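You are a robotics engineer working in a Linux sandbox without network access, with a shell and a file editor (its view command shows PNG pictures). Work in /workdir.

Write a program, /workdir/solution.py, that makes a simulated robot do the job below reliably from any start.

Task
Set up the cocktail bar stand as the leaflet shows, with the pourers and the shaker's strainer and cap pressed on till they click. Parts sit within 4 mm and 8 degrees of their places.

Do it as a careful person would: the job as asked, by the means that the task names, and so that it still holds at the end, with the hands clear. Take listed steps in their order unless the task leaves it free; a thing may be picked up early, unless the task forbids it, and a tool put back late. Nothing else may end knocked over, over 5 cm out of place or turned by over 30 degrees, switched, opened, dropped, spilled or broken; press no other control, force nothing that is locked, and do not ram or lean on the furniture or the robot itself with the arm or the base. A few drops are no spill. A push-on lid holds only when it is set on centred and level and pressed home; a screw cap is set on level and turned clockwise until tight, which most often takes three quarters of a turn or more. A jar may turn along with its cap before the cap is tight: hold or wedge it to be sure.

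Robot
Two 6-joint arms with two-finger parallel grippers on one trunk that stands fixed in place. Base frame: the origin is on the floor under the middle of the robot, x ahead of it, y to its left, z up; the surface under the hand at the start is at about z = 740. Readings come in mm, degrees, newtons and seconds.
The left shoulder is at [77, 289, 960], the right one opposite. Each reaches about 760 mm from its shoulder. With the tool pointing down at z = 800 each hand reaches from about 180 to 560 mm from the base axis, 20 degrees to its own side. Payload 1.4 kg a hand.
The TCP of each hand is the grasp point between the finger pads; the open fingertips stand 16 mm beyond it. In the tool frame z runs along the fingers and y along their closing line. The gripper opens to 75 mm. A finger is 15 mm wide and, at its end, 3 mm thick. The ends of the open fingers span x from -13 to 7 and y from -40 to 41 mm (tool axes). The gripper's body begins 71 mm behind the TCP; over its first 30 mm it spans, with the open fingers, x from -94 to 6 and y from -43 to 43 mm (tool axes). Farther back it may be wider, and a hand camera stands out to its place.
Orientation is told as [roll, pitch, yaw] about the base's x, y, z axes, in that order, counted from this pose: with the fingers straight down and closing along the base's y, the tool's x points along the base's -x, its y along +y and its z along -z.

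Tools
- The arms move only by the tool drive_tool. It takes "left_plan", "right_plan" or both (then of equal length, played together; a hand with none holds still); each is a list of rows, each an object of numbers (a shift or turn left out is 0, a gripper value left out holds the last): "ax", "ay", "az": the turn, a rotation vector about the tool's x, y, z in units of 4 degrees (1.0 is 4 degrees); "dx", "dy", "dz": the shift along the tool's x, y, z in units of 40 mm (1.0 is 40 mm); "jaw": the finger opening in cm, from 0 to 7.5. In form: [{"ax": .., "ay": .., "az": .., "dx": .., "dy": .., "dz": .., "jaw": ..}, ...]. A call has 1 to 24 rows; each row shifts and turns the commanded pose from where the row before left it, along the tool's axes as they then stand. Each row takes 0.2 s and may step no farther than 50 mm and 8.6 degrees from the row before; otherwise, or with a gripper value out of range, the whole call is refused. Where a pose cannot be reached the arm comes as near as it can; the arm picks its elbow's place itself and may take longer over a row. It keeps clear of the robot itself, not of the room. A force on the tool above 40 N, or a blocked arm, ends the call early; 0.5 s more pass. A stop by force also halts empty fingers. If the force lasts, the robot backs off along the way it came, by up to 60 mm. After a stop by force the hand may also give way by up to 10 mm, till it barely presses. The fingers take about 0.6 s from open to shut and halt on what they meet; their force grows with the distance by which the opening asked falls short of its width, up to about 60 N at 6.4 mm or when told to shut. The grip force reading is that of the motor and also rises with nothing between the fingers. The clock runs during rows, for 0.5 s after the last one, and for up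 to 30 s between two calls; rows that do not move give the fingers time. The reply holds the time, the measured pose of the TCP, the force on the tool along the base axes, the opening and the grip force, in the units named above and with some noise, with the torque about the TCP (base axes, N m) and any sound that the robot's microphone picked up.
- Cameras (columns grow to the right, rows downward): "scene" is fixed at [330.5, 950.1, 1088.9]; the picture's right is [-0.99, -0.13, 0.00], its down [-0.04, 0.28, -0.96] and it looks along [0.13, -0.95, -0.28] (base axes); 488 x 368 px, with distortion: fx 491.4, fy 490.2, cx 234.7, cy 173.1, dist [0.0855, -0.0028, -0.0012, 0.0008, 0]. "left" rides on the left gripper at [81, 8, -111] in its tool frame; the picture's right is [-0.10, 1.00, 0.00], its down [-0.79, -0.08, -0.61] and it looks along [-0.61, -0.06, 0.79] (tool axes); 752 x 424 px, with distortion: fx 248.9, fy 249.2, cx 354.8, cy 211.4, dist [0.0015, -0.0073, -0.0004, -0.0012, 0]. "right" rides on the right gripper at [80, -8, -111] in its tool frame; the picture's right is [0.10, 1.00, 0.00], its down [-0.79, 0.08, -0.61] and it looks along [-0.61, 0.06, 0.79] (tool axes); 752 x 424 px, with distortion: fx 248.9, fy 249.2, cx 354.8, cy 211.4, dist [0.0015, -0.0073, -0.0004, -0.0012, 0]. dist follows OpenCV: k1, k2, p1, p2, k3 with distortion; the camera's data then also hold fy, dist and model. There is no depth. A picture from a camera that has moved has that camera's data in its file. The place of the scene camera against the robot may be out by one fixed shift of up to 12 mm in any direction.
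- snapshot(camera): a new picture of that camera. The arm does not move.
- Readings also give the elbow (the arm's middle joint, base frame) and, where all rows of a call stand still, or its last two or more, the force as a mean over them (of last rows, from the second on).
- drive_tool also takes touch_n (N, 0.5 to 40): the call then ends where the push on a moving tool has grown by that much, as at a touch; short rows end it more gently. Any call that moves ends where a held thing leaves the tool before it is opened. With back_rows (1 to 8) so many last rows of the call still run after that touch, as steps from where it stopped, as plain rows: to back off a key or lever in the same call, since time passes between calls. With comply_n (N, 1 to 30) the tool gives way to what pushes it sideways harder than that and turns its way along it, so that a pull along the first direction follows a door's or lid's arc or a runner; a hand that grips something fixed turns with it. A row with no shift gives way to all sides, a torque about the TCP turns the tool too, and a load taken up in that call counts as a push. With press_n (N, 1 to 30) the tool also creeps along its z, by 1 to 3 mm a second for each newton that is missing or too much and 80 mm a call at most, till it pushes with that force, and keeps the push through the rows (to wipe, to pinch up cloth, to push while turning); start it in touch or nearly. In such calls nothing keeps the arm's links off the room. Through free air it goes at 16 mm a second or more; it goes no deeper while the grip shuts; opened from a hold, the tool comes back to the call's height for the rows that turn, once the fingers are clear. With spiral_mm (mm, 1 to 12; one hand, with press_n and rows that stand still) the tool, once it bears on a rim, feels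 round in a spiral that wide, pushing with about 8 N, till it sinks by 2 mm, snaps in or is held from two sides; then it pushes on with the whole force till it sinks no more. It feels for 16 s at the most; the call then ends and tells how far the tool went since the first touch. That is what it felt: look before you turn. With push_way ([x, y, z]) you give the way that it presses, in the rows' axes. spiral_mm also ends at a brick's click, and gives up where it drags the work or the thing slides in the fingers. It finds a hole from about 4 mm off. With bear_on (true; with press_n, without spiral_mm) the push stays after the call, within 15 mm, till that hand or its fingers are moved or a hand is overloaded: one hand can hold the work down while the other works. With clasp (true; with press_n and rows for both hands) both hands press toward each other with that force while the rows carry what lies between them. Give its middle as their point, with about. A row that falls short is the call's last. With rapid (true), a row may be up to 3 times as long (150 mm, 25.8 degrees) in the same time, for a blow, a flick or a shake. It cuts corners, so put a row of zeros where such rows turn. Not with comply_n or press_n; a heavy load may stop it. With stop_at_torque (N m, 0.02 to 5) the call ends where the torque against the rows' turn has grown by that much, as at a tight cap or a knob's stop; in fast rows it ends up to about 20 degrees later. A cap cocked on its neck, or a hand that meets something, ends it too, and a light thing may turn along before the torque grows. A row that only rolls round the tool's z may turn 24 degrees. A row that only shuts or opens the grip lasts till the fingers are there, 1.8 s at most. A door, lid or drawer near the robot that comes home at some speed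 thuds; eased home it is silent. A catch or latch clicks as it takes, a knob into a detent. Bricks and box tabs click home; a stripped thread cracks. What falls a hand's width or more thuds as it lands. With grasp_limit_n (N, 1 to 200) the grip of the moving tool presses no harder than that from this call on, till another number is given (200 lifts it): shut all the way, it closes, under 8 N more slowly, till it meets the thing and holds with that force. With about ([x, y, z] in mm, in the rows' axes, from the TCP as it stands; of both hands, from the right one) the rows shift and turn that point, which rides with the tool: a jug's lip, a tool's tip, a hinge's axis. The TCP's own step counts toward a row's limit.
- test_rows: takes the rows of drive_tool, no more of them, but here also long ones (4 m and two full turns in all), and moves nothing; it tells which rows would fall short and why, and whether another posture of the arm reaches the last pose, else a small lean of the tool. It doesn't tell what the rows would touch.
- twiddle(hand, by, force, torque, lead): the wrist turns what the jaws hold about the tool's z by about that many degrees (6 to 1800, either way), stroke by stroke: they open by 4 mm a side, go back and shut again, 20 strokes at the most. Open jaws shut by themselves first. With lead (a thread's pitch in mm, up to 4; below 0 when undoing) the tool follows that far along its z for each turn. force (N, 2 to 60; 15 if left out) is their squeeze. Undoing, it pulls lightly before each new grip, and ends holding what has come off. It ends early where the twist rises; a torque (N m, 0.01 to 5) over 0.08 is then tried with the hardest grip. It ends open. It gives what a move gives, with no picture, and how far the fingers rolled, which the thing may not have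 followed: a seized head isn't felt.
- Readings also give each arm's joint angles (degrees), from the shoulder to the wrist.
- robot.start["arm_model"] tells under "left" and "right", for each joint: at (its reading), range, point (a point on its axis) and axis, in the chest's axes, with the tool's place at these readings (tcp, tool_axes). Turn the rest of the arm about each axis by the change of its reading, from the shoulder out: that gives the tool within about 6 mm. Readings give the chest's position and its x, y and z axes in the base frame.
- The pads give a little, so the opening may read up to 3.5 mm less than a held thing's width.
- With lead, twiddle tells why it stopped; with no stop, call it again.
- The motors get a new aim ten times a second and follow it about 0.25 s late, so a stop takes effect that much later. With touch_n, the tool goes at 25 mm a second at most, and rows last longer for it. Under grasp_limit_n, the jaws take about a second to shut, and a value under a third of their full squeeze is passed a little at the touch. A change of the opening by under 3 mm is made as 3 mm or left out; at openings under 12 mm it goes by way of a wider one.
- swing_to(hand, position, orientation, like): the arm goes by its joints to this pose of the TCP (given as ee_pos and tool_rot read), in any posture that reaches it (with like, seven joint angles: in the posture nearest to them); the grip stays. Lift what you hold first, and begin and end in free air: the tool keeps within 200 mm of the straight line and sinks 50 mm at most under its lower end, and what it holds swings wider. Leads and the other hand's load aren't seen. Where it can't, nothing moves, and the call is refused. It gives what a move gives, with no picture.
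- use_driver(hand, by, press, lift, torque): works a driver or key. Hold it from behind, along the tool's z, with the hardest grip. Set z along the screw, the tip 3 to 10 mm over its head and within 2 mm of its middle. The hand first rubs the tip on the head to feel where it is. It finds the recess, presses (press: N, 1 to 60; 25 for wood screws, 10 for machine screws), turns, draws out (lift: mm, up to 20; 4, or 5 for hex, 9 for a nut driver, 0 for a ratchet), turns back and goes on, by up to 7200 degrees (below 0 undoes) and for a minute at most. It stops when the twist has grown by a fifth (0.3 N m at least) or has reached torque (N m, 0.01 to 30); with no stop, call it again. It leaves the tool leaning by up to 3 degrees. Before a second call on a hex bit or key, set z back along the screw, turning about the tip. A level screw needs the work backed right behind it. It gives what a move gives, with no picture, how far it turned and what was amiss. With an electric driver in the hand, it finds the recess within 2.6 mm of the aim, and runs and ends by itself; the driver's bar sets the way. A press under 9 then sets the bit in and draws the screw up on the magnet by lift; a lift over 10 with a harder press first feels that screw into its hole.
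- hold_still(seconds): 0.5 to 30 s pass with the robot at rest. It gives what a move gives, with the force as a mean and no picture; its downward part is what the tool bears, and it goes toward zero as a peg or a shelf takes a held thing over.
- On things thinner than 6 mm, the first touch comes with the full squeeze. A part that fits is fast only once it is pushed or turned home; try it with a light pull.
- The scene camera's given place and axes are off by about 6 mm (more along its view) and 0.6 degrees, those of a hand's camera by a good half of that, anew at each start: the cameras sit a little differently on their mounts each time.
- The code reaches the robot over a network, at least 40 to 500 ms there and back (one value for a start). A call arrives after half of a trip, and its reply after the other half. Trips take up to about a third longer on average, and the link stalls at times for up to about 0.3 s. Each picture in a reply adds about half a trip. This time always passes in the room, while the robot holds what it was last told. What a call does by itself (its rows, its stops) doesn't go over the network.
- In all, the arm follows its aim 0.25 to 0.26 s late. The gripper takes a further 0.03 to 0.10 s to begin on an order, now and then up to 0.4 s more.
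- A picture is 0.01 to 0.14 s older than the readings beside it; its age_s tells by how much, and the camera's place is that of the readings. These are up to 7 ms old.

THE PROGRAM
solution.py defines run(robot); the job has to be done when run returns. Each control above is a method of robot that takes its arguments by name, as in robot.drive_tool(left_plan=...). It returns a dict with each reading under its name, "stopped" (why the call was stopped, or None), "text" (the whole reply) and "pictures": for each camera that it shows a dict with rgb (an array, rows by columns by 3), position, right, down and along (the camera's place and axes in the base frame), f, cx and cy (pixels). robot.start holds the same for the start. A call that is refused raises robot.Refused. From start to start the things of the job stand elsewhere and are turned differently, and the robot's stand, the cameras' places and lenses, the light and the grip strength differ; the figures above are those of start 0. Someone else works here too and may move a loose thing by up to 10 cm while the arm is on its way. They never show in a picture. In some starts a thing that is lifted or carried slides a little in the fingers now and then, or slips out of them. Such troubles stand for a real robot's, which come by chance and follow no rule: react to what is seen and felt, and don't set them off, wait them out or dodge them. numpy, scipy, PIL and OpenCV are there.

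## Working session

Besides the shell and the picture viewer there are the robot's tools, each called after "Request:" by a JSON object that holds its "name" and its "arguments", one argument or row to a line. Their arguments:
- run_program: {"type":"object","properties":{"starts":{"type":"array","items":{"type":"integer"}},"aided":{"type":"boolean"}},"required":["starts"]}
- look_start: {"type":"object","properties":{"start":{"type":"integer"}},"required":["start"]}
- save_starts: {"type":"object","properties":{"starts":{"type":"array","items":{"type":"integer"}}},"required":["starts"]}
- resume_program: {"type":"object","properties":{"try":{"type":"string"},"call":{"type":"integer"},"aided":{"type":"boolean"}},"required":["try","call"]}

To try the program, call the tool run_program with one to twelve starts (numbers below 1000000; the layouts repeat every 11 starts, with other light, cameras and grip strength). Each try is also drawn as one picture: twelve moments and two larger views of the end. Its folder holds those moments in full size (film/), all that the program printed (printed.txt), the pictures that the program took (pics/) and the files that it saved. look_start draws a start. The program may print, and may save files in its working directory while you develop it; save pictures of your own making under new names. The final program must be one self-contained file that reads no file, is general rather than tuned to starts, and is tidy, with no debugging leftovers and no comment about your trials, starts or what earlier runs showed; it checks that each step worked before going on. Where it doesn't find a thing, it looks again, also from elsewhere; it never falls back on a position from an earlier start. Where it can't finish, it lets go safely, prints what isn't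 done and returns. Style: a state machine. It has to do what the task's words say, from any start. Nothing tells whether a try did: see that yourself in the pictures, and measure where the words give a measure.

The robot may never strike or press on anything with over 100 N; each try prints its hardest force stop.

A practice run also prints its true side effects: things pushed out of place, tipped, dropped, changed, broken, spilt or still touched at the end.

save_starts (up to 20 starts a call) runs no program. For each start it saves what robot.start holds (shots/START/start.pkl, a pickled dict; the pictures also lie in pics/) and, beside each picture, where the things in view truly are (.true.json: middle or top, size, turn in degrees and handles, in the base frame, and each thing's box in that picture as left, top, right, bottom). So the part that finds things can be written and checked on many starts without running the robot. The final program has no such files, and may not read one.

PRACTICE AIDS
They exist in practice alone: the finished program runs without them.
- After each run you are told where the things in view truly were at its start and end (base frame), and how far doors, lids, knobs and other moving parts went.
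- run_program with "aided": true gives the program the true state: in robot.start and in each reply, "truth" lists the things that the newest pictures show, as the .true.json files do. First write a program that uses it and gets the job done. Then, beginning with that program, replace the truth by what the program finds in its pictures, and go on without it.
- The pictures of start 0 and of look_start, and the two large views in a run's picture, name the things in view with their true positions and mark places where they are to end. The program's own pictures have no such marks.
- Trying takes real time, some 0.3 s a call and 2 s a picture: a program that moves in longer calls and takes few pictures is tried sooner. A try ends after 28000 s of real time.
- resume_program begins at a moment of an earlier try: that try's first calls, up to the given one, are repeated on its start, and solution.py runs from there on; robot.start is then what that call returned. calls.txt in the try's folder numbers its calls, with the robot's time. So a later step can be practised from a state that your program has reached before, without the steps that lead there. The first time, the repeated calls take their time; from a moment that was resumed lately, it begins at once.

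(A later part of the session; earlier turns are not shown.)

View /workdir/v/scenes.png

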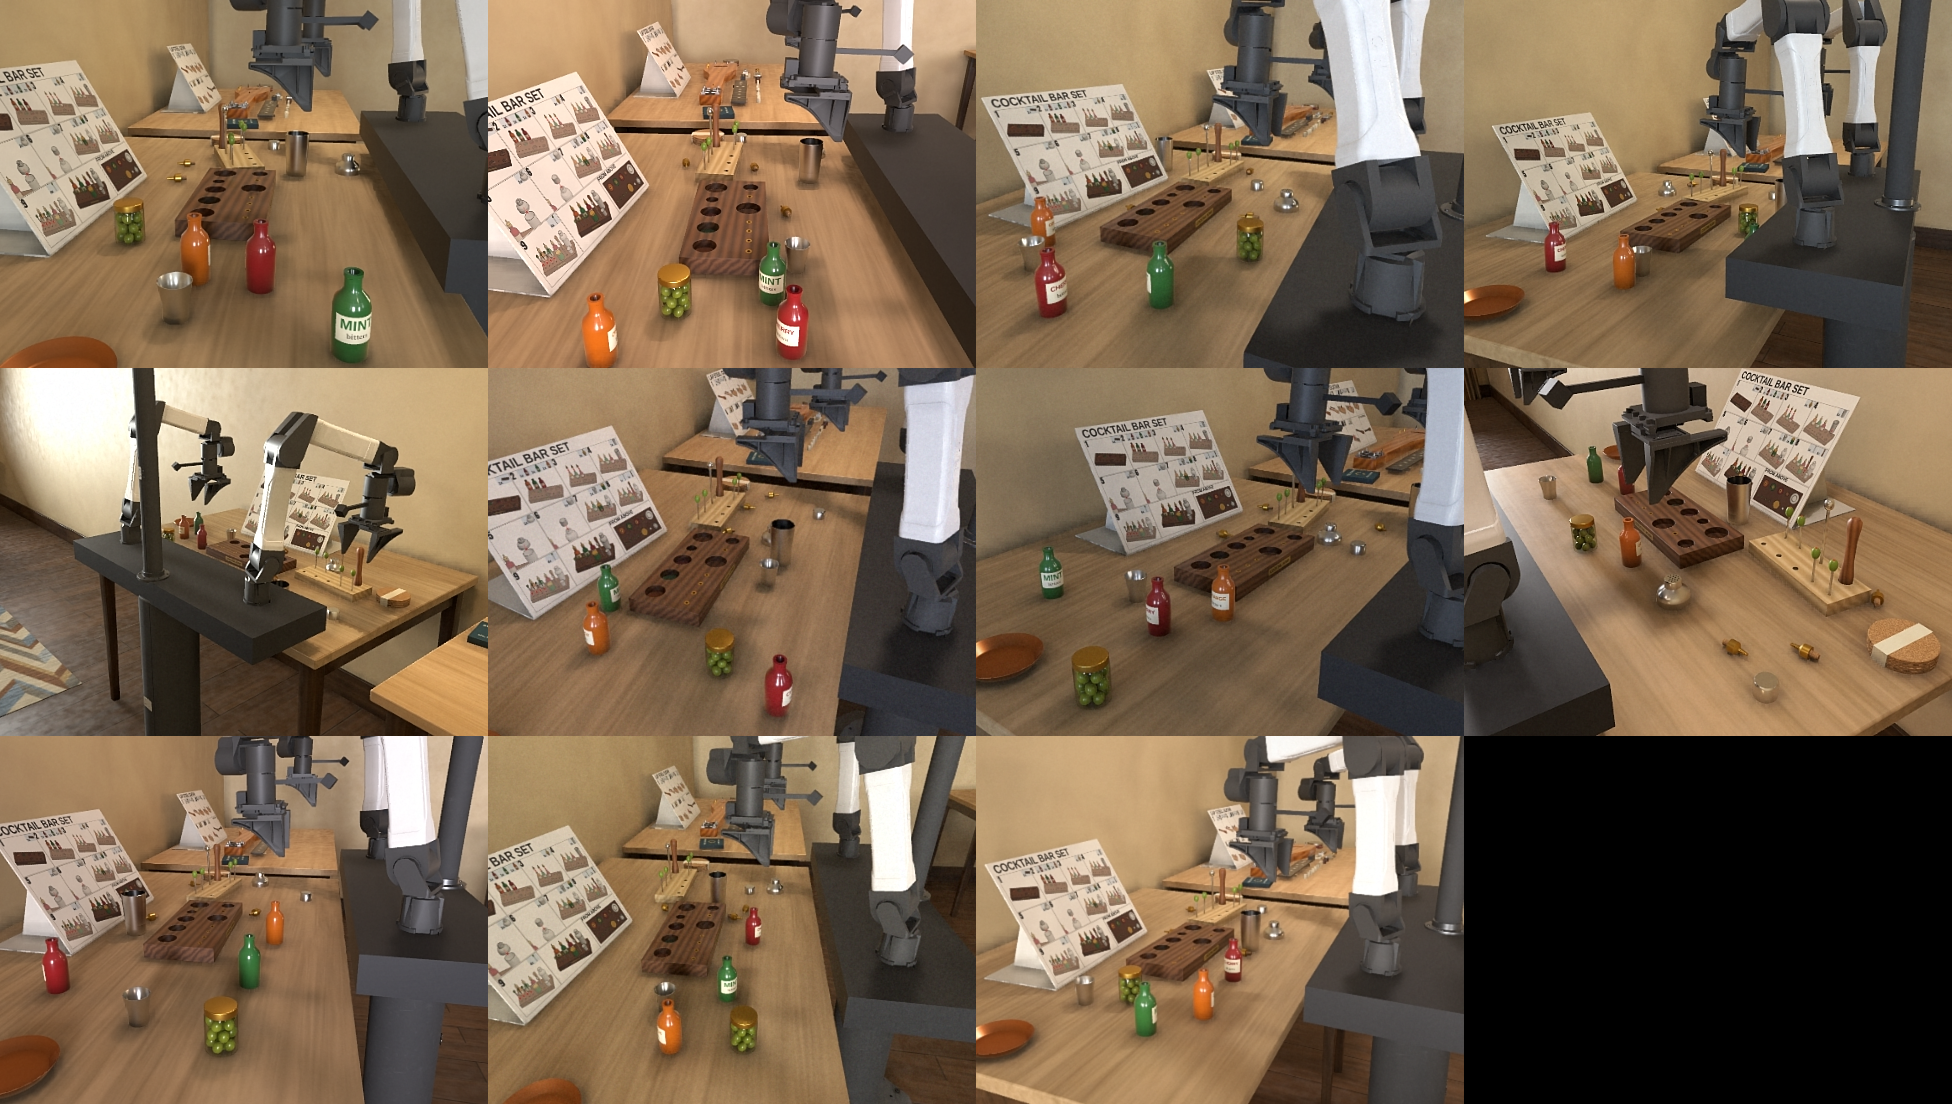

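View /workdir/v/lefts.png

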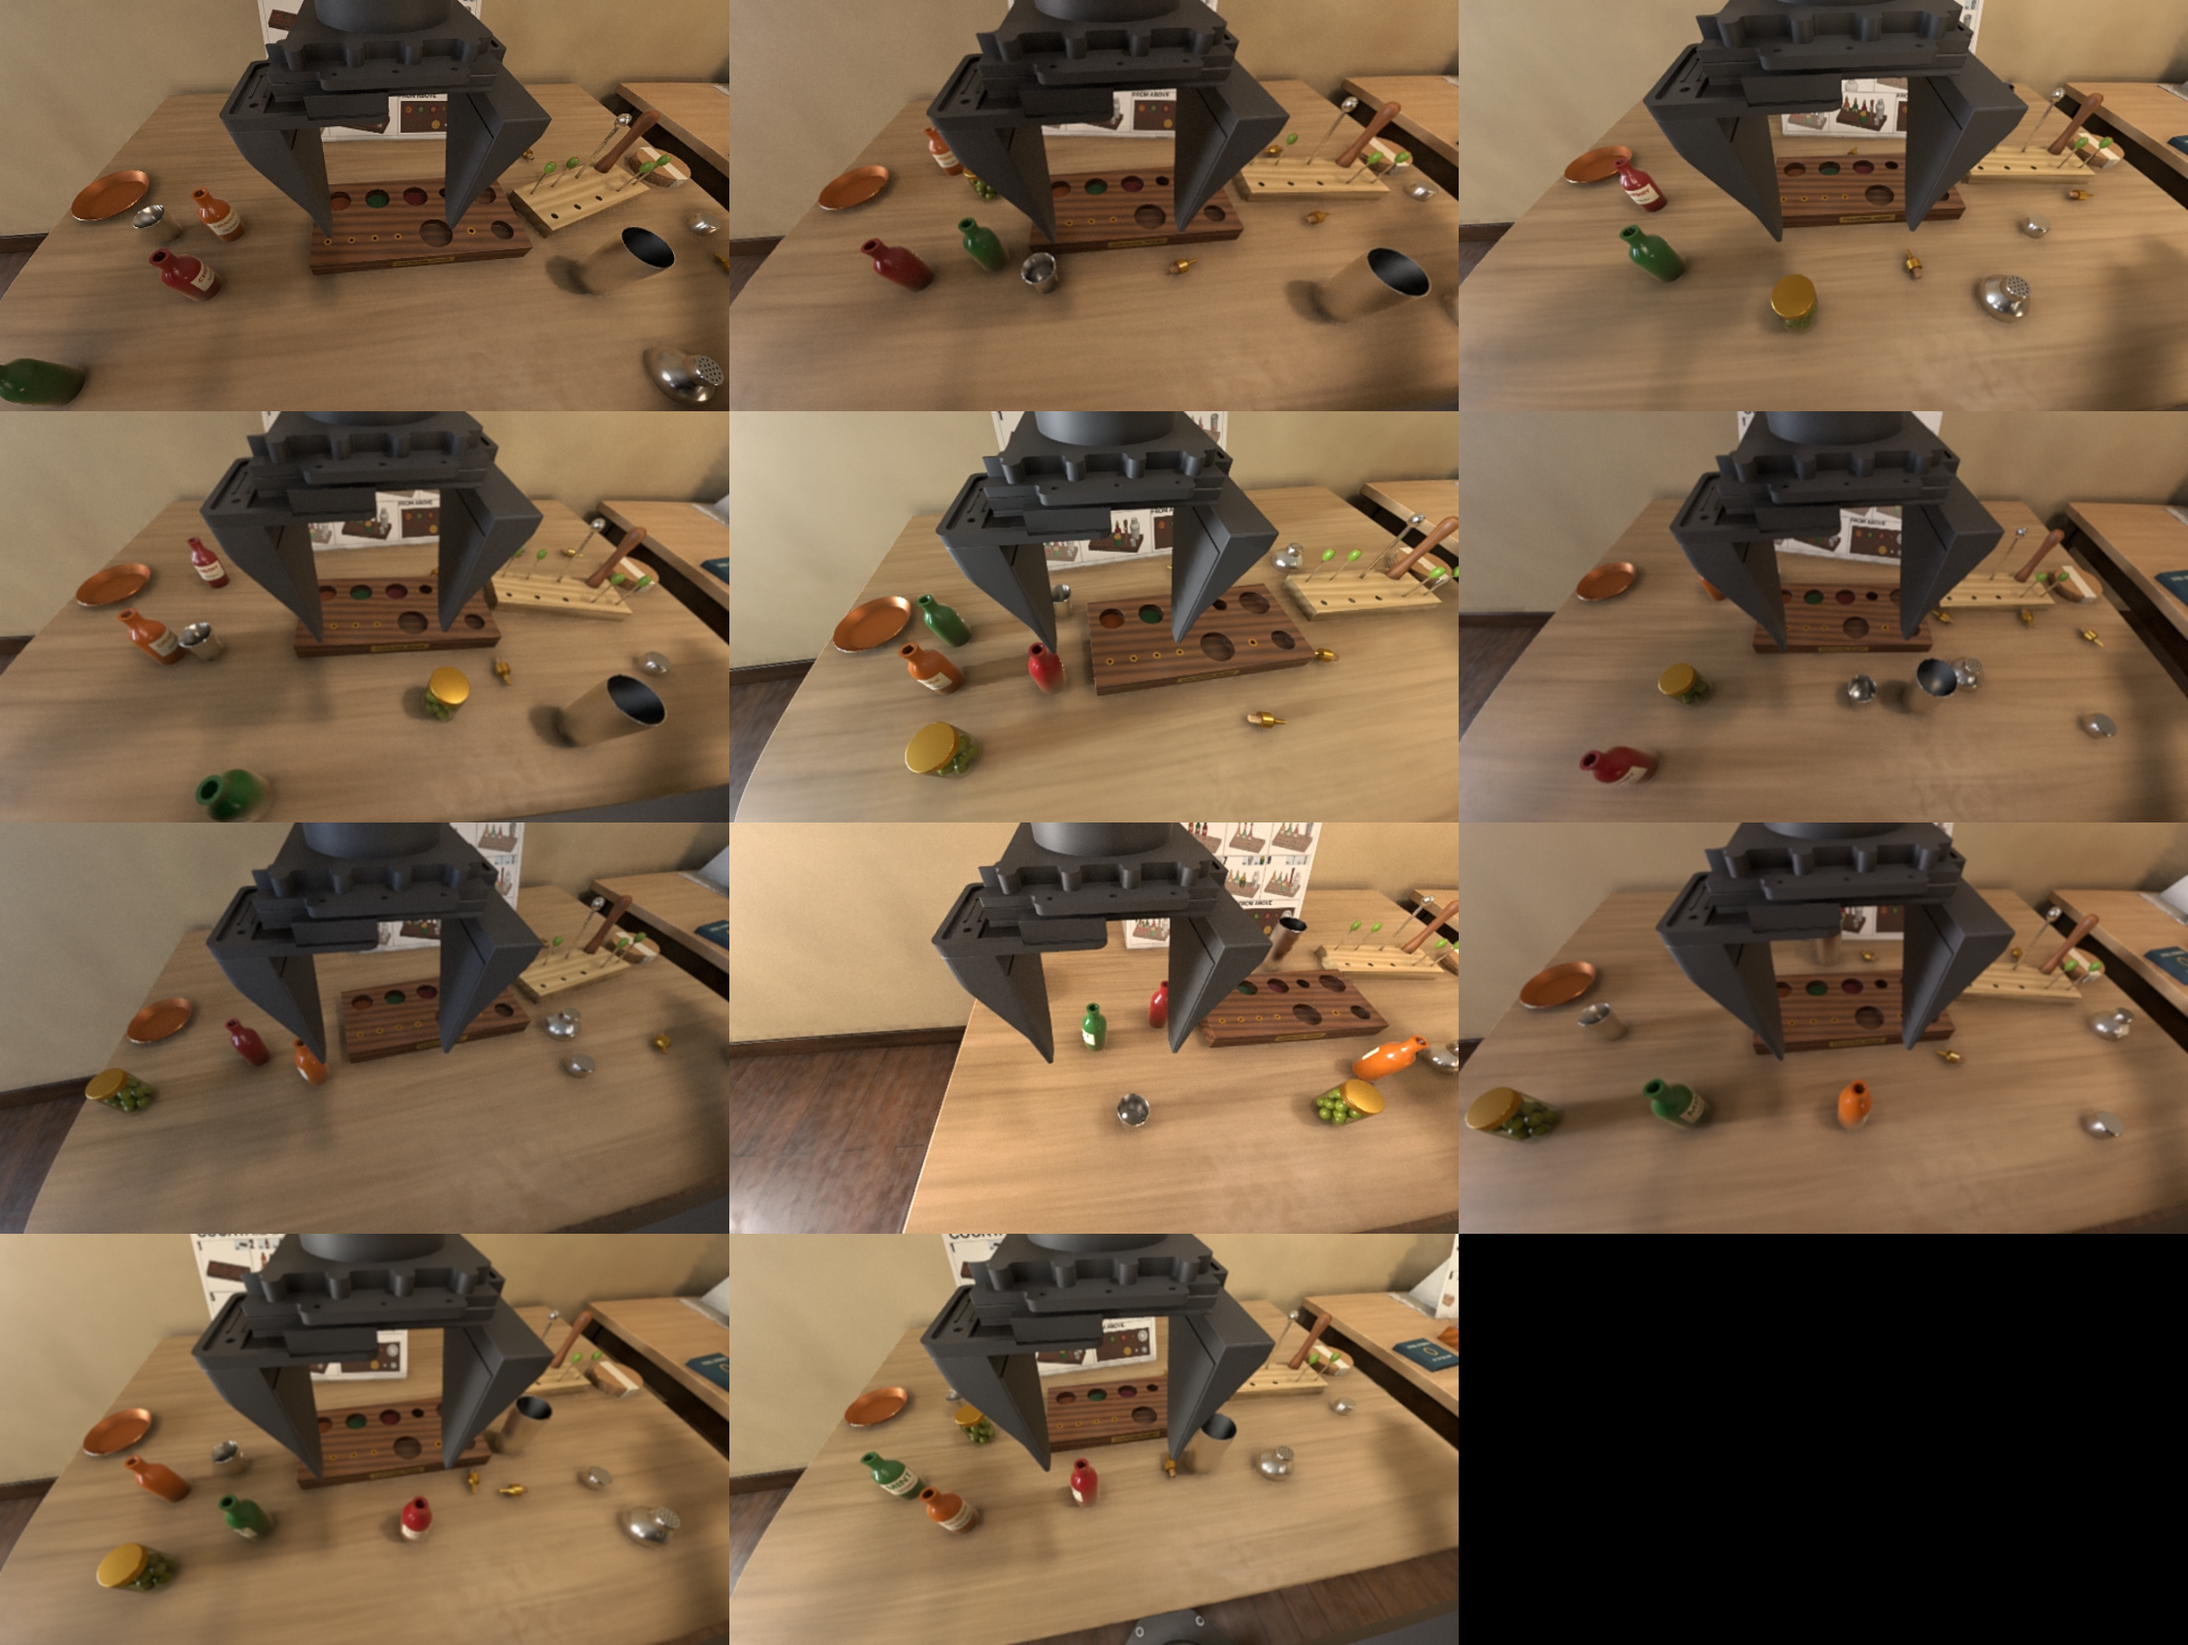

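```bash
cd /workdir; cat > dev/tr.py <<'E'
import json,glob
for i in range(11):
    T={}
    for f in glob.glob(f'shots/{i}/pics/*.true.json'):
        for t in json.load(open(f))['things']:
            T[(t['name'],tuple(t['centre']))]=t
    print('---',i)
    for k in sorted(T): t=T[k]; print('  ',t['name'],t['centre'],t['size'],t['yaw'],t['tilt'],{a:b for a,b in t.items() if a not in('name','centre','size','yaw','tilt','box')})
E
python3 dev/tr.py
```

```text
--- 0
   brass pourer [326.0, -425.0, 750.0] [20.0, 20.0, 45.0] 27.0 90 {'foot_top_z': [740.0, 760.0]}
   brass pourer [598.0, -91.0, 750.0] [20.0, 20.0, 45.0] 14.0 90 {'foot_top_z': [740.0, 760.0]}
   brass pourer [606.0, -220.0, 750.0] [20.0, 20.0, 45.0] 13.0 90 {'foot_top_z': [740.0, 760.0]}
   green bitters bottle [265.0, 479.0, 787.0] [40.0, 40.0, 95.0] -162.0 0 {'foot_top_z': [740.0, 835.0]}
   olive jar [594.0, 233.0, 774.0] [48.0, 48.0, 68.0] 100.0 0 {'foot_top_z': [740.0, 808.0]}
   olive pick [472.0, -324.0, 789.0] [14.0, 14.0, 91.0] -73.0 2 {'foot_top_z': [744.0, 835.0]}
   olive pick [481.0, -163.0, 789.0] [14.0, 14.0, 91.0] -73.0 2 {'foot_top_z': [744.0, 835.0]}
   olive pick [485.0, -366.0, 789.0] [14.0, 14.0, 91.0] -73.0 2 {'foot_top_z': [744.0, 835.0]}
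   olive pick [491.0, -207.0, 789.0] [14.0, 14.0, 91.0] -73.0 2 {'foot_top_z': [744.0, 835.0]}
   orange bitters bottle [461.0, 346.0, 787.0] [40.0, 40.0, 95.0] -37.0 0 {'foot_top_z': [740.0, 835.0]}
   red bitters bottle [371.0, 356.0, 787.0] [40.0, 40.0, 95.0] 24.0 0 {'foot_top_z': [740.0, 835.0]}
   shaker strainer [209.0, -222.0, 762.0] [61.0, 61.0, 45.0] -150.0 0 {'foot_top_z': [740.0, 785.0]}
   shaker tin [331.0, -191.0, 790.0] [55.0, 54.0, 100.0] -64.0 0 {'foot_top_z': [740.0, 840.0]}
   steel jigger [465.0, 442.0, 765.0] [42.0, 41.0, 50.0] 160.0 0 {'foot_top_z': [740.0, 790.0]}
   steel stirrer [512.0, -265.0, 819.0] [17.0, 17.0, 149.0] -73.0 2 {'foot_top_z': [744.0, 893.0]}
   wooden muddler [530.0, -330.0, 815.0] [24.0, 24.0, 142.0] -73.0 0 {'foot_top_z': [744.0, 886.0]}
--- 1
   brass pourer [335.0, -60.0, 750.0] [20.0, 20.0, 45.0] -72.0 90 {'foot_top_z': [740.0, 760.0]}
   brass pourer [400.0, -304.0, 750.0] [20.0, 20.0, 45.0] -77.0 90 {'foot_top_z': [740.0, 760.0]}
   brass pourer [578.0, -320.0, 750.0] [20.0, 20.0, 45.0] 100.0 90 {'foot_top_z': [740.0, 760.0]}
   green bitters bottle [374.0, 217.0, 787.0] [40.0, 40.0, 95.0] 161.0 0 {'foot_top_z': [740.0, 835.0]}
   olive jar [516.0, 254.0, 774.0] [48.0, 48.0, 68.0] 45.0 0 {'foot_top_z': [740.0, 808.0]}
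   olive pick [451.0, -431.0, 789.0] [14.0, 14.0, 91.0] -94.0 2 {'foot_top_z': [744.0, 835.0]}
   olive pick [455.0, -387.0, 789.0] [14.0, 14.0, 91.0] -94.0 2 {'foot_top_z': [744.0, 835.0]}
   olive pick [515.0, -285.0, 789.0] [14.0, 14.0, 91.0] -94.0 2 {'foot_top_z': [744.0, 835.0]}
   olive pick [521.0, -240.0, 789.0] [14.0, 14.0, 91.0] -95.0 2 {'foot_top_z': [744.0, 835.0]}
   orange bitters bottle [596.0, 350.0, 787.0] [40.0, 40.0, 95.0] -60.0 0 {'foot_top_z': [740.0, 835.0]}
   red bitters bottle [352.0, 320.0, 787.0] [40.0, 40.0, 95.0] 128.0 0 {'foot_top_z': [740.0, 835.0]}
   shaker strainer [233.0, -419.0, 762.0] [61.0, 61.0, 45.0] 171.0 0 {'foot_top_z': [740.0, 785.0]}
   shaker tin [267.0, -246.0, 790.0] [55.0, 54.0, 100.0] -172.0 0 {'foot_top_z': [740.0, 840.0]}
   steel jigger [330.0, 135.0, 765.0] [42.0, 41.0, 50.0] 160.0 0 {'foot_top_z': [740.0, 790.0]}
   steel stirrer [514.0, -347.0, 819.0] [17.0, 17.0, 149.0] -94.0 2 {'foot_top_z': [744.0, 893.0]}
   wooden muddler [506.0, -414.0, 815.0] [24.0, 24.0, 142.0] -94.0 0 {'foot_top_z': [744.0, 886.0]}
--- 2
   brass pourer [344.0, -106.0, 750.0] [20.0, 20.0, 45.0] 7.0 90 {'foot_top_z': [740.0, 760.0]}
   brass pourer [460.0, -450.0, 750.0] [20.0, 20.0, 45.0] -95.0 90 {'foot_top_z': [740.0, 760.0]}
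   brass pourer [608.0, -44.0, 750.0] [20.0, 20.0, 45.0] -24.0 90 {'foot_top_z': [740.0, 760.0]}
   green bitters bottle [360.0, 241.0, 787.0] [40.0, 40.0, 95.0] 96.0 0 {'foot_top_z': [740.0, 835.0]}
   olive jar [287.0, 53.0, 774.0] [48.0, 48.0, 68.0] 136.0 0 {'foot_top_z': [740.0, 808.0]}
   olive pick [515.0, -480.0, 789.0] [14.0, 14.0, 91.0] -93.0 2 {'foot_top_z': [744.0, 835.0]}
   olive pick [518.0, -436.0, 789.0] [14.0, 14.0, 91.0] -93.0 2 {'foot_top_z': [744.0, 835.0]}
   olive pick [575.0, -332.0, 789.0] [14.0, 14.0, 91.0] -93.0 2 {'foot_top_z': [744.0, 835.0]}
   olive pick [580.0, -287.0, 789.0] [14.0, 14.0, 91.0] -93.0 2 {'foot_top_z': [744.0, 835.0]}
   orange bitters bottle [666.0, 161.0, 787.0] [40.0, 40.0, 95.0] -50.0 0 {'foot_top_z': [740.0, 835.0]}
   red bitters bottle [492.0, 320.0, 787.0] [40.0, 40.0, 95.0] -82.0 0 {'foot_top_z': [740.0, 835.0]}
   shaker strainer [288.0, -212.0, 762.0] [61.0, 61.0, 45.0] 37.0 0 {'foot_top_z': [740.0, 785.0]}
   shaker tin [717.0, -386.0, 790.0] [55.0, 54.0, 100.0] 153.0 0 {'foot_top_z': [740.0, 840.0]}
   steel jigger [614.0, 237.0, 765.0] [42.0, 41.0, 50.0] 87.0 0 {'foot_top_z': [740.0, 790.0]}
   steel stirrer [575.0, -394.0, 819.0] [17.0, 17.0, 149.0] -93.0 2 {'foot_top_z': [744.0, 893.0]}
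   wooden muddler [570.0, -461.0, 815.0] [24.0, 24.0, 142.0] -93.0 0 {'foot_top_z': [744.0, 886.0]}
--- 3
   brass pourer [327.0, -151.0, 750.0] [20.0, 20.0, 45.0] 180.0 90 {'foot_top_z': [740.0, 760.0]}
   brass pourer [557.0, -98.0, 750.0] [20.0, 20.0, 45.0] -24.0 90 {'foot_top_z': [740.0, 760.0]}
   brass pourer [619.0, -443.0, 750.0] [20.0, 20.0, 45.0] -124.0 90 {'foot_top_z': [740.0, 760.0]}
   green bitters bottle [200.0, 181.0, 787.0] [40.0, 40.0, 95.0] -129.0 0 {'foot_top_z': [740.0, 835.0]}
   olive jar [287.0, -44.0, 774.0] [48.0, 48.0, 68.0] -32.0 0 {'foot_top_z': [740.0, 808.0]}
   olive pick [437.0, -410.0, 789.0] [14.0, 14.0, 91.0] -100.0 2 {'foot_top_z': [744.0, 835.0]}
   olive pick [445.0, -367.0, 789.0] [14.0, 14.0, 91.0] -100.0 2 {'foot_top_z': [744.0, 835.0]}
   olive pick [514.0, -271.0, 789.0] [14.0, 14.0, 91.0] -100.0 2 {'foot_top_z': [744.0, 835.0]}
   olive pick [524.0, -226.0, 789.0] [14.0, 14.0, 91.0] -100.0 2 {'foot_top_z': [744.0, 835.0]}
   orange bitters bottle [393.0, 351.0, 787.0] [40.0, 40.0, 95.0] 3.0 0 {'foot_top_z': [740.0, 835.0]}
   red bitters bottle [560.0, 339.0, 787.0] [40.0, 40.0, 95.0] -73.0 0 {'foot_top_z': [740.0, 835.0]}
   shaker strainer [649.0, -310.0, 762.0] [61.0, 61.0, 45.0] 164.0 0 {'foot_top_z': [740.0, 785.0]}
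   shaker tin [244.0, -221.0, 790.0] [55.0, 54.0, 100.0] -120.0 0 {'foot_top_z': [740.0, 840.0]}
   steel jigger [392.0, 291.0, 765.0] [42.0, 41.0, 50.0] -176.0 0 {'foot_top_z': [740.0, 790.0]}
   steel stirrer [507.0, -332.0, 819.0] [17.0, 17.0, 149.0] -100.0 2 {'foot_top_z': [744.0, 893.0]}
   wooden muddler [493.0, -398.0, 815.0] [24.0, 24.0, 142.0] -100.0 0 {'foot_top_z': [744.0, 886.0]}
--- 4
   brass pourer [308.0, 95.0, 750.0] [20.0, 20.0, 45.0] -106.0 90 {'foot_top_z': [740.0, 760.0]}
   brass pourer [385.0, -39.0, 750.0] [20.0, 20.0, 45.0] 66.0 90 {'foot_top_z': [740.0, 760.0]}
   brass pourer [606.0, 120.0, 750.0] [20.0, 20.0, 45.0] 52.0 90 {'foot_top_z': [740.0, 760.0]}
   green bitters bottle [507.0, 527.0, 787.0] [40.0, 40.0, 95.0] 113.0 0 {'foot_top_z': [740.0, 835.0]}
   olive jar [325.0, 481.0, 774.0] [48.0, 48.0, 68.0] -80.0 0 {'foot_top_z': [740.0, 808.0]}
   olive pick [460.0, -291.0, 789.0] [14.0, 14.0, 91.0] -93.0 2 {'foot_top_z': [744.0, 835.0]}
   olive pick [462.0, -247.0, 789.0] [14.0, 14.0, 91.0] -93.0 2 {'foot_top_z': [744.0, 835.0]}
   olive pick [519.0, -143.0, 789.0] [14.0, 14.0, 91.0] -93.0 2 {'foot_top_z': [744.0, 835.0]}
   olive pick [523.0, -98.0, 789.0] [14.0, 14.0, 91.0] -93.0 2 {'foot_top_z': [744.0, 835.0]}
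   orange bitters bottle [427.0, 520.0, 787.0] [40.0, 40.0, 95.0] -104.0 0 {'foot_top_z': [740.0, 835.0]}
   red bitters bottle [405.0, 371.0, 787.0] [40.0, 40.0, 95.0] 85.0 0 {'foot_top_z': [740.0, 835.0]}
   shaker strainer [600.0, -115.0, 762.0] [61.0, 61.0, 45.0] -104.0 0 {'foot_top_z': [740.0, 785.0]}
   shaker tin [204.0, -236.0, 790.0] [55.0, 54.0, 100.0] 161.0 0 {'foot_top_z': [740.0, 840.0]}
   steel jigger [536.0, 354.0, 765.0] [42.0, 41.0, 50.0] 171.0 0 {'foot_top_z': [740.0, 790.0]}
   steel stirrer [519.0, -205.0, 819.0] [17.0, 17.0, 149.0] -93.0 2 {'foot_top_z': [744.0, 893.0]}
   wooden muddler [514.0, -272.0, 815.0] [24.0, 24.0, 142.0] -93.0 0 {'foot_top_z': [744.0, 886.0]}
--- 5
   brass pourer [452.0, -334.0, 750.0] [20.0, 20.0, 45.0] -156.0 90 {'foot_top_z': [740.0, 760.0]}
   brass pourer [496.0, -228.0, 750.0] [20.0, 20.0, 45.0] 179.0 90 {'foot_top_z': [740.0, 760.0]}
   brass pourer [501.0, -54.0, 750.0] [20.0, 20.0, 45.0] 48.0 90 {'foot_top_z': [740.0, 760.0]}
   green bitters bottle [617.0, 310.0, 787.0] [40.0, 40.0, 95.0] -66.0 0 {'foot_top_z': [740.0, 835.0]}
   olive jar [352.0, 392.0, 774.0] [48.0, 48.0, 68.0] -126.0 0 {'foot_top_z': [740.0, 808.0]}
   olive pick [540.0, -225.0, 789.0] [14.0, 14.0, 91.0] -88.0 2 {'foot_top_z': [744.0, 835.0]}
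   olive pick [541.0, -269.0, 789.0] [14.0, 14.0, 91.0] -88.0 2 {'foot_top_z': [744.0, 835.0]}
   olive pick [589.0, -117.0, 789.0] [14.0, 14.0, 91.0] -88.0 2 {'foot_top_z': [744.0, 835.0]}
   olive pick [590.0, -71.0, 789.0] [14.0, 14.0, 91.0] -88.0 2 {'foot_top_z': [744.0, 835.0]}
   orange bitters bottle [570.0, 417.0, 787.0] [40.0, 40.0, 95.0] 128.0 0 {'foot_top_z': [740.0, 835.0]}
   red bitters bottle [245.0, 432.0, 787.0] [40.0, 40.0, 95.0] -77.0 0 {'foot_top_z': [740.0, 835.0]}
   shaker strainer [378.0, -61.0, 762.0] [61.0, 61.0, 45.0] -4.0 0 {'foot_top_z': [740.0, 785.0]}
   shaker tin [336.0, 29.0, 790.0] [55.0, 54.0, 100.0] -84.0 0 {'foot_top_z': [740.0, 840.0]}
   steel jigger [341.0, 123.0, 765.0] [42.0, 41.0, 50.0] 110.0 0 {'foot_top_z': [740.0, 790.0]}
   steel stirrer [594.0, -179.0, 819.0] [17.0, 17.0, 149.0] -88.0 2 {'foot_top_z': [744.0, 893.0]}
   wooden muddler [594.0, -246.0, 815.0] [24.0, 24.0, 142.0] -88.0 0 {'foot_top_z': [744.0, 886.0]}
--- 6
   brass pourer [344.0, -313.0, 750.0] [20.0, 20.0, 45.0] 140.0 90 {'foot_top_z': [740.0, 760.0]}
   brass pourer [631.0, -46.0, 750.0] [20.0, 20.0, 45.0] -174.0 90 {'foot_top_z': [740.0, 760.0]}
   brass pourer [663.0, -291.0, 750.0] [20.0, 20.0, 45.0] 13.0 90 {'foot_top_z': [740.0, 760.0]}
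   green bitters bottle [720.0, 388.0, 787.0] [40.0, 40.0, 95.0] -112.0 0 {'foot_top_z': [740.0, 835.0]}
   olive jar [429.0, 548.0, 774.0] [48.0, 48.0, 68.0] 95.0 0 {'foot_top_z': [740.0, 808.0]}
   olive pick [528.0, -338.0, 789.0] [14.0, 14.0, 91.0] -81.0 2 {'foot_top_z': [744.0, 835.0]}
   olive pick [535.0, -381.0, 789.0] [14.0, 14.0, 91.0] -81.0 2 {'foot_top_z': [744.0, 835.0]}
   olive pick [558.0, -179.0, 789.0] [14.0, 14.0, 91.0] -81.0 2 {'foot_top_z': [744.0, 835.0]}
   olive pick [562.0, -225.0, 789.0] [14.0, 14.0, 91.0] -81.0 2 {'foot_top_z': [744.0, 835.0]}
   orange bitters bottle [416.0, 266.0, 787.0] [40.0, 40.0, 95.0] 174.0 0 {'foot_top_z': [740.0, 835.0]}
   red bitters bottle [473.0, 367.0, 787.0] [40.0, 40.0, 95.0] 150.0 0 {'foot_top_z': [740.0, 835.0]}
   shaker strainer [417.0, -173.0, 762.0] [61.0, 61.0, 45.0] -179.0 0 {'foot_top_z': [740.0, 785.0]}
   shaker tin [290.0, -429.0, 790.0] [55.0, 54.0, 100.0] 140.0 0 {'foot_top_z': [740.0, 840.0]}
   steel jigger [580.0, 309.0, 765.0] [42.0, 41.0, 50.0] 160.0 0 {'foot_top_z': [740.0, 790.0]}
   steel stirrer [576.0, -285.0, 819.0] [17.0, 17.0, 149.0] -81.0 2 {'foot_top_z': [744.0, 893.0]}
   wooden muddler [584.0, -352.0, 815.0] [24.0, 24.0, 142.0] -81.0 0 {'foot_top_z': [744.0, 886.0]}
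--- 7
   brass pourer [380.0, -357.0, 750.0] [20.0, 20.0, 45.0] -73.0 90 {'foot_top_z': [740.0, 760.0]}
   brass pourer [463.0, -415.0, 750.0] [20.0, 20.0, 45.0] 110.0 90 {'foot_top_z': [740.0, 760.0]}
   brass pourer [657.0, -378.0, 750.0] [20.0, 20.0, 45.0] 39.0 90 {'foot_top_z': [740.0, 760.0]}
   green bitters bottle [454.0, 409.0, 787.0] [40.0, 40.0, 95.0] -166.0 0 {'foot_top_z': [740.0, 835.0]}
   olive jar [300.0, 66.0, 774.0] [48.0, 48.0, 68.0] -106.0 0 {'foot_top_z': [740.0, 808.0]}
   olive pick [575.0, -347.0, 789.0] [14.0, 14.0, 91.0] -95.0 2 {'foot_top_z': [744.0, 835.0]}
   olive pick [579.0, -303.0, 789.0] [14.0, 14.0, 91.0] -95.0 2 {'foot_top_z': [744.0, 835.0]}
   olive pick [639.0, -201.0, 789.0] [14.0, 14.0, 91.0] -95.0 2 {'foot_top_z': [744.0, 835.0]}
   olive pick [646.0, -156.0, 789.0] [14.0, 14.0, 91.0] -95.0 2 {'foot_top_z': [744.0, 835.0]}
   orange bitters bottle [357.0, -38.0, 787.0] [40.0, 40.0, 95.0] 77.0 0 {'foot_top_z': [740.0, 835.0]}
   red bitters bottle [493.0, 290.0, 787.0] [40.0, 40.0, 95.0] 93.0 0 {'foot_top_z': [740.0, 835.0]}
   shaker strainer [366.0, -191.0, 762.0] [61.0, 61.0, 45.0] 172.0 0 {'foot_top_z': [740.0, 785.0]}
   shaker tin [638.0, 0.0, 790.0] [55.0, 54.0, 100.0] -155.0 0 {'foot_top_z': [740.0, 840.0]}
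   steel jigger [316.0, 365.0, 765.0] [42.0, 41.0, 50.0] -80.0 0 {'foot_top_z': [740.0, 790.0]}
   steel stirrer [638.0, -264.0, 819.0] [17.0, 17.0, 149.0] -95.0 2 {'foot_top_z': [744.0, 893.0]}
   wooden muddler [630.0, -330.0, 815.0] [24.0, 24.0, 142.0] -95.0 0 {'foot_top_z': [744.0, 886.0]}
--- 8
   brass pourer [389.0, -45.0, 750.0] [20.0, 20.0, 45.0] 61.0 90 {'foot_top_z': [740.0, 760.0]}
   brass pourer [639.0, -311.0, 750.0] [20.0, 20.0, 45.0] 165.0 90 {'foot_top_z': [740.0, 760.0]}
   brass pourer [650.0, 41.0, 750.0] [20.0, 20.0, 45.0] 48.0 90 {'foot_top_z': [740.0, 760.0]}
   green bitters bottle [340.0, 333.0, 787.0] [40.0, 40.0, 95.0] 10.0 0 {'foot_top_z': [740.0, 835.0]}
   olive jar [346.0, 524.0, 774.0] [48.0, 48.0, 68.0] 11.0 0 {'foot_top_z': [740.0, 808.0]}
   olive pick [502.0, -329.0, 789.0] [14.0, 14.0, 91.0] -98.0 2 {'foot_top_z': [744.0, 835.0]}
   olive pick [507.0, -285.0, 789.0] [14.0, 14.0, 91.0] -98.0 2 {'foot_top_z': [744.0, 835.0]}
   olive pick [573.0, -187.0, 789.0] [14.0, 14.0, 91.0] -98.0 2 {'foot_top_z': [744.0, 835.0]}
   olive pick [582.0, -142.0, 789.0] [14.0, 14.0, 91.0] -98.0 2 {'foot_top_z': [744.0, 835.0]}
   orange bitters bottle [317.0, 124.0, 787.0] [40.0, 40.0, 95.0] -2.0 0 {'foot_top_z': [740.0, 835.0]}
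   red bitters bottle [671.0, 410.0, 787.0] [40.0, 40.0, 95.0] 82.0 0 {'foot_top_z': [740.0, 835.0]}
   shaker strainer [423.0, -369.0, 762.0] [61.0, 61.0, 45.0] -125.0 0 {'foot_top_z': [740.0, 785.0]}
   shaker tin [650.0, 128.0, 790.0] [55.0, 54.0, 100.0] -110.0 0 {'foot_top_z': [740.0, 840.0]}
   steel jigger [487.0, 485.0, 765.0] [42.0, 41.0, 50.0] -28.0 0 {'foot_top_z': [740.0, 790.0]}
   steel stirrer [568.0, -249.0, 819.0] [17.0, 17.0, 149.0] -98.0 2 {'foot_top_z': [744.0, 893.0]}
   wooden muddler [557.0, -315.0, 815.0] [24.0, 24.0, 142.0] -98.0 0 {'foot_top_z': [744.0, 886.0]}
--- 9
   brass pourer [368.0, -77.0, 750.0] [20.0, 20.0, 45.0] 84.0 90 {'foot_top_z': [740.0, 760.0]}
   brass pourer [394.0, -21.0, 750.0] [20.0, 20.0, 45.0] 161.0 90 {'foot_top_z': [740.0, 760.0]}
   brass pourer [608.0, -51.0, 750.0] [20.0, 20.0, 45.0] 121.0 90 {'foot_top_z': [740.0, 760.0]}
   green bitters bottle [372.0, 318.0, 787.0] [40.0, 40.0, 95.0] -135.0 0 {'foot_top_z': [740.0, 835.0]}
   olive jar [327.0, 443.0, 774.0] [48.0, 48.0, 68.0] 16.0 0 {'foot_top_z': [740.0, 808.0]}
   olive pick [587.0, -285.0, 789.0] [14.0, 14.0, 91.0] -89.0 2 {'foot_top_z': [744.0, 835.0]}
   olive pick [588.0, -329.0, 789.0] [14.0, 14.0, 91.0] -89.0 2 {'foot_top_z': [744.0, 835.0]}
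   olive pick [637.0, -177.0, 789.0] [14.0, 14.0, 91.0] -89.0 2 {'foot_top_z': [744.0, 835.0]}
   olive pick [639.0, -132.0, 789.0] [14.0, 14.0, 91.0] -89.0 2 {'foot_top_z': [744.0, 835.0]}
   orange bitters bottle [453.0, 463.0, 787.0] [40.0, 40.0, 95.0] 104.0 0 {'foot_top_z': [740.0, 835.0]}
   red bitters bottle [335.0, 91.0, 787.0] [40.0, 40.0, 95.0] -91.0 0 {'foot_top_z': [740.0, 835.0]}
   shaker strainer [285.0, -243.0, 762.0] [61.0, 61.0, 45.0] 9.0 0 {'foot_top_z': [740.0, 785.0]}
   shaker tin [458.0, -116.0, 790.0] [55.0, 54.0, 100.0] -97.0 0 {'foot_top_z': [740.0, 840.0]}
   steel jigger [487.0, 373.0, 765.0] [42.0, 41.0, 50.0] -8.0 0 {'foot_top_z': [740.0, 790.0]}
   steel stirrer [642.0, -239.0, 819.0] [17.0, 17.0, 149.0] -89.0 2 {'foot_top_z': [744.0, 893.0]}
   wooden muddler [641.0, -306.0, 815.0] [24.0, 24.0, 142.0] -89.0 0 {'foot_top_z': [744.0, 886.0]}
--- 10
   brass pourer [408.0, 54.0, 750.0] [20.0, 20.0, 45.0] -3.0 90 {'foot_top_z': [740.0, 760.0]}
   brass pourer [702.0, -257.0, 750.0] [20.0, 20.0, 45.0] 174.0 90 {'foot_top_z': [740.0, 760.0]}
   green bitters bottle [438.0, 485.0, 787.0] [40.0, 40.0, 95.0] -44.0 0 {'foot_top_z': [740.0, 835.0]}
   olive jar [533.0, 385.0, 774.0] [48.0, 48.0, 68.0] -87.0 0 {'foot_top_z': [740.0, 808.0]}
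   olive pick [559.0, -325.0, 789.0] [14.0, 14.0, 91.0] -94.0 2 {'foot_top_z': [744.0, 835.0]}
   olive pick [562.0, -281.0, 789.0] [14.0, 14.0, 91.0] -94.0 2 {'foot_top_z': [744.0, 835.0]}
   olive pick [620.0, -178.0, 789.0] [14.0, 14.0, 91.0] -94.0 2 {'foot_top_z': [744.0, 835.0]}
   olive pick [626.0, -133.0, 789.0] [14.0, 14.0, 91.0] -94.0 2 {'foot_top_z': [744.0, 835.0]}
   orange bitters bottle [367.0, 387.0, 787.0] [40.0, 40.0, 95.0] -39.0 0 {'foot_top_z': [740.0, 835.0]}
   red bitters bottle [378.0, 200.0, 787.0] [40.0, 40.0, 95.0] 178.0 0 {'foot_top_z': [740.0, 835.0]}
   shaker cap [488.0, -348.0, 752.0] [36.0, 36.0, 24.0] 14.0 0 {'foot_top_z': [740.0, 764.0]}
   shaker strainer [381.0, -124.0, 762.0] [61.0, 61.0, 45.0] -33.0 0 {'foot_top_z': [740.0, 785.0]}
   shaker tin [409.0, -2.0, 790.0] [55.0, 54.0, 100.0] 15.0 0 {'foot_top_z': [740.0, 840.0]}
   steel jigger [612.0, 431.0, 765.0] [42.0, 41.0, 50.0] -168.0 0 {'foot_top_z': [740.0, 790.0]}
   steel stirrer [620.0, -240.0, 819.0] [17.0, 17.0, 149.0] -94.0 2 {'foot_top_z': [744.0, 893.0]}
   wooden muddler [613.0, -307.0, 815.0] [24.0, 24.0, 142.0] -94.0 0 {'foot_top_z': [744.0, 886.0]}
```

```bash
cd /workdir; cat > dev/lib0.py <<'E'
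import numpy as np, cv2, time, pickle
from scipy.spatial.transform import Rotation as Rot
R0 = np.diag([-1., 1., -1.])
def rpy2R(r): return Rot.from_euler('xyz', r, degrees=True).as_matrix() @ R0
def R2rpy(R): return Rot.from_matrix(R @ R0).as_euler('xyz', degrees=True)
LOG = []
class Arm:
    def __init__(s, robot, side):
        s.robot, s.side = robot, side
        s.take(robot.start)
        s.cp, s.cR = s.p.copy(), s.R.copy()
    def take(s, r):
        s.r = r
        s.p = np.array(r[s.side + '_ee_pos'], float); s.R = rpy2R(r[s.side + '_tool_rot'])
        LOG.append(r)
    def rows(s, p, R, step=45, ang=8):
        p = np.array(p, float)
        rv = Rot.from_matrix(s.cR.T @ R).as_rotvec()
        n = int(max(1, np.ceil(np.linalg.norm(p - s.cp) / step), np.ceil(np.degrees(np.linalg.norm(rv)) / ang)))
        out = []; Rk = s.cR
        for k in range(n):
            d = Rk.T @ (p - s.cp) / n / 40; a = np.degrees(rv) / n / 4
            out.append(dict(dx=d[0], dy=d[1], dz=d[2], ax=a[0], ay=a[1], az=a[2]))
            Rk = Rk @ Rot.from_rotvec(rv / n).as_matrix()
        return [{k: float(v) for k, v in o.items()} for o in out]
    def go(s, p, R, jaw=None, step=45, hold=0, **kw):
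        rows = s.rows(p, R, step) + [dict(dx=0.)] * hold
        if jaw is not None:
            for r in rows: r['jaw'] = jaw / 10
        while rows:
            t = time.time()
            r = s.robot.drive_tool(**{s.side + '_plan': rows[:24]}, **kw); rows = rows[24:]
            s.take(r)
        s.cp, s.cR = np.array(p, float), R
        print(s.side, 'go', np.round(p, 1), np.round(R2rpy(R), 1), '->', s.p, r[s.side + '_tool_rot'], 'F', r[s.side + '_contact_force'], 'w', r[s.side + '_width'], 'stop', r['stopped'], list(r.get('pictures', {})), 'clk', r['clock'], 'wall %.2f' % (time.time() - t))
        return r
E
cat > dev/e1.py <<'E'
def run(robot):
    L = Arm(robot, 'left')
    print([m for m in dir(robot) if not m.startswith('_')])
    r = L.go([400, 60, 990], rpy2R([0, -30, 0])); print(r['text'])
    r = robot.snapshot(camera='left'); print(r['text'])
    r = L.go([520, 60, 980], rpy2R([0, -55, 0]))
    r = L.go([600, 60, 960], rpy2R([0, -55, 0]))
    r = L.go([600, -20, 960], rpy2R([0, -55, 0]))
    r = L.go([600, -20, 900], rpy2R([0, -55, 0]))
    r = L.go([600, 60, 900], rpy2R([0, -55, 0]))
    r = L.go([600, 130, 900], rpy2R([0, -55, 0]))
    r = L.go([600, 130, 960], rpy2R([0, -55, 0]))
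    r = L.go([400, 60, 990], rpy2R([0, 0, 0]))
    r = robot.hold_still(seconds=1); print(r['text'])
E
cat dev/lib0.py dev/e1.py > solution.py
```

```text
(no output)
```

Request:
{"name": "run_program", "arguments": {
  "starts": [4]
}}

```text
start 4: the program ran to its end; ended at 13 s after 11 calls; force stops 0; side effects: none; picture: runs/003_start4/film.png
truly, at the start (base frame, mm): orange bitters bottle middle [427.0, 520.0, 787.0], turned -104.0 degrees; green bitters bottle middle [507.0, 527.0, 787.0], turned 113.0 degrees; red bitters bottle middle [405.0, 371.0, 787.0], turned 85.0 degrees; olive pick middle [462.0, -247.0, 789.0], turned -93.0 degrees; olive pick middle [460.0, -291.0, 789.0], turned -93.0 degrees; olive pick middle [523.0, -98.0, 789.0], turned -93.0 degrees; olive pick middle [519.0, -143.0, 789.0], turned -93.0 degrees; steel stirrer middle [519.0, -205.0, 819.0], turned -93.0 degrees; wooden muddler middle [514.0, -272.0, 815.0], turned -93.0 degrees; olive jar middle [325.0, 481.0, 774.0], turned -80.0 degrees; steel jigger middle [536.0, 354.0, 765.0], turned 171.0 degrees; shaker tin middle [204.0, -236.0, 790.0], turned 161.0 degrees; brass pourer middle [606.0, 120.0, 750.0], turned 52.0 degrees; brass pourer middle [308.0, 95.0, 750.0], turned -106.0 degrees; brass pourer middle [385.0, -39.0, 750.0], turned 66.0 degrees; shaker strainer middle [600.0, -115.0, 762.0], turned -104.0 degrees
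truly, at the end (base frame, mm): orange bitters bottle middle [427.0, 520.0, 787.0], turned -104.0 degrees; green bitters bottle middle [507.0, 527.0, 787.0], turned 113.0 degrees; red bitters bottle middle [405.0, 371.0, 787.0], turned 85.0 degrees; olive pick middle [462.0, -247.0, 789.0], turned -93.0 degrees; olive pick middle [460.0, -291.0, 789.0], turned -93.0 degrees; olive pick middle [523.0, -98.0, 789.0], turned -93.0 degrees; olive pick middle [519.0, -143.0, 789.0], turned -93.0 degrees; steel stirrer middle [519.0, -205.0, 819.0], turned -93.0 degrees; wooden muddler middle [514.0, -272.0, 815.0], turned -93.0 degrees; olive jar middle [325.0, 481.0, 774.0], turned -80.0 degrees; steel jigger middle [536.0, 354.0, 765.0], turned 171.0 degrees; shaker tin middle [204.0, -236.0, 790.0], turned 161.0 degrees; brass pourer middle [606.0, 120.0, 750.0], turned 52.0 degrees; brass pourer middle [308.0, 95.0, 750.0], turned -106.0 degrees; brass pourer middle [385.0, -39.0, 750.0], turned 66.0 degrees; shaker strainer middle [600.0, -115.0, 762.0], turned -104.0 degrees
ft_wrist_torque: [0.02, 0.05, -0.02]
left_width: 75.0
left_gripper_force: 0.0
left_joint angles: [38.9, 16.1, 0.0, 85.0, 55.5, 106.0, 33.7]
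left_elbow: [133.0, 241.1, 1214.0]
right_ee_pos: [291.8, -414.6, 958.9]
right_tool_rot: [-0.3, 1.0, -0.5]
right_contact_force: [-0.2, 0.1, 0.6]
right_wrist_torque: [-0.01, -0.01, 0.0]
right_width: 75.0
right_gripper_force: 0.1
right_joint angles: [-22.3, 6.8, 0.0, 102.3, 71.7, 90.7, -21.8]
right_elbow: [107.1, -318.8, 1222.0]
left joints allow a turn about the tool's z of: [160.0, -80.0]
chest position: [-0.1, 0.0, 960.1]
chest axes: [[1.0, 0.0, 0.0], [0.0, 1.0, 0.0], [0.0, 0.0, 1.0]]
taken
left go [520  60 980] [  0. -55.   0.] -> [511.1  57.3 982.2] [-1.4, -53.1, 0.7] F [0.7, -0.4, 1.2] w 75.0 stop None [] clk 3.4 wall 0.73
left go [600  60 960] [  0. -55.   0.] -> [599.1  62.1 966.2] [-1.3, -56.0, 2.3] F [-2.9, 2.2, -0.8] w 75.0 stop None [] clk 4.4 wall 0.50
left go [600 -20 960] [  0. -55.   0.] -> [600.6 -28.9 974.7] [-3.2, -56.8, 0.4] F [-4.9, 2.0, -1.7] w 75.0 stop None [] clk 5.4 wall 0.51
left go [600 -20 900] [  0. -55.   0.] -> [592.9 -20.3 907.6] [1.1, -53.9, -2.1] F [-0.8, -0.7, 0.7] w 75.0 stop None [] clk 6.4 wall 0.74
left go [600  60 900] [  0. -55.   0.] -> [596.5  69.6 883.9] [2.9, -52.7, -0.2] F [4.3, -0.8, 0.2] w 75.0 stop None [] clk 7.4 wall 0.49
left go [600 130 900] [  0. -55.   0.] -> [600.1 137.  886. ] [1.8, -53.2, 0.6] F [4.5, -0.8, -0.3] w 75.0 stop None [] clk 8.4 wall 0.50
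left go [600 130 960] [  0. -55.   0.] -> [607.6 132.  954.4] [-0.6, -56.2, 1.5] F [-1.0, 0.8, -0.7] w 75.0 stop None [] clk 9.4 wall 0.50
left go [400  60 990] [0. 0. 0.] -> [430.7  72.9 988.3] [0.0, -9.2, -0.4] F [-4.2, 2.6, -2.9] w 75.0 stop None [] clk 11.4 wall 0.96
clock: 13.1
left_ee_pos: [428.9, 73.5, 988.1]
left_tool_rot: [0.1, -8.8, -0.3]
left_contact_force: [-3.9, 2.6, -2.4]
left_mean force: [-3.54, 2.25, -1.81]
left_wrist_torque: [0.02, -0.06, -0.02]
left_width: 75.0
left_gripper_force: 0.0
left_joint angles: [30.4, 42.8, 0.0, 42.7, 86.9, 94.4, 29.8]
left_elbow: [232.1, 199.0, 1154.1]
right_ee_pos: [291.8, -414.6, 959.0]
right_tool_rot: [-0.3, 1.0, -0.5]
right_contact_force: [0.7, 0.3, -0.1]
right_mean force: [-0.03, -0.05, 0.22]
right_wrist_torque: [0.0, -0.01, 0.0]
right_width: 75.0
right_gripper_force: 0.1
right_joint angles: [-22.3, 6.8, 0.0, 102.3, 71.7, 90.7, -21.8]
right_elbow: [107.1, -318.8, 1222.0]
chest position: [-0.1, 0.0, 960.1]
chest axes: [[1.0, 0.0, 0.0], [0.0, 1.0, 0.0], [0.0, 0.0, 1.0]]
```

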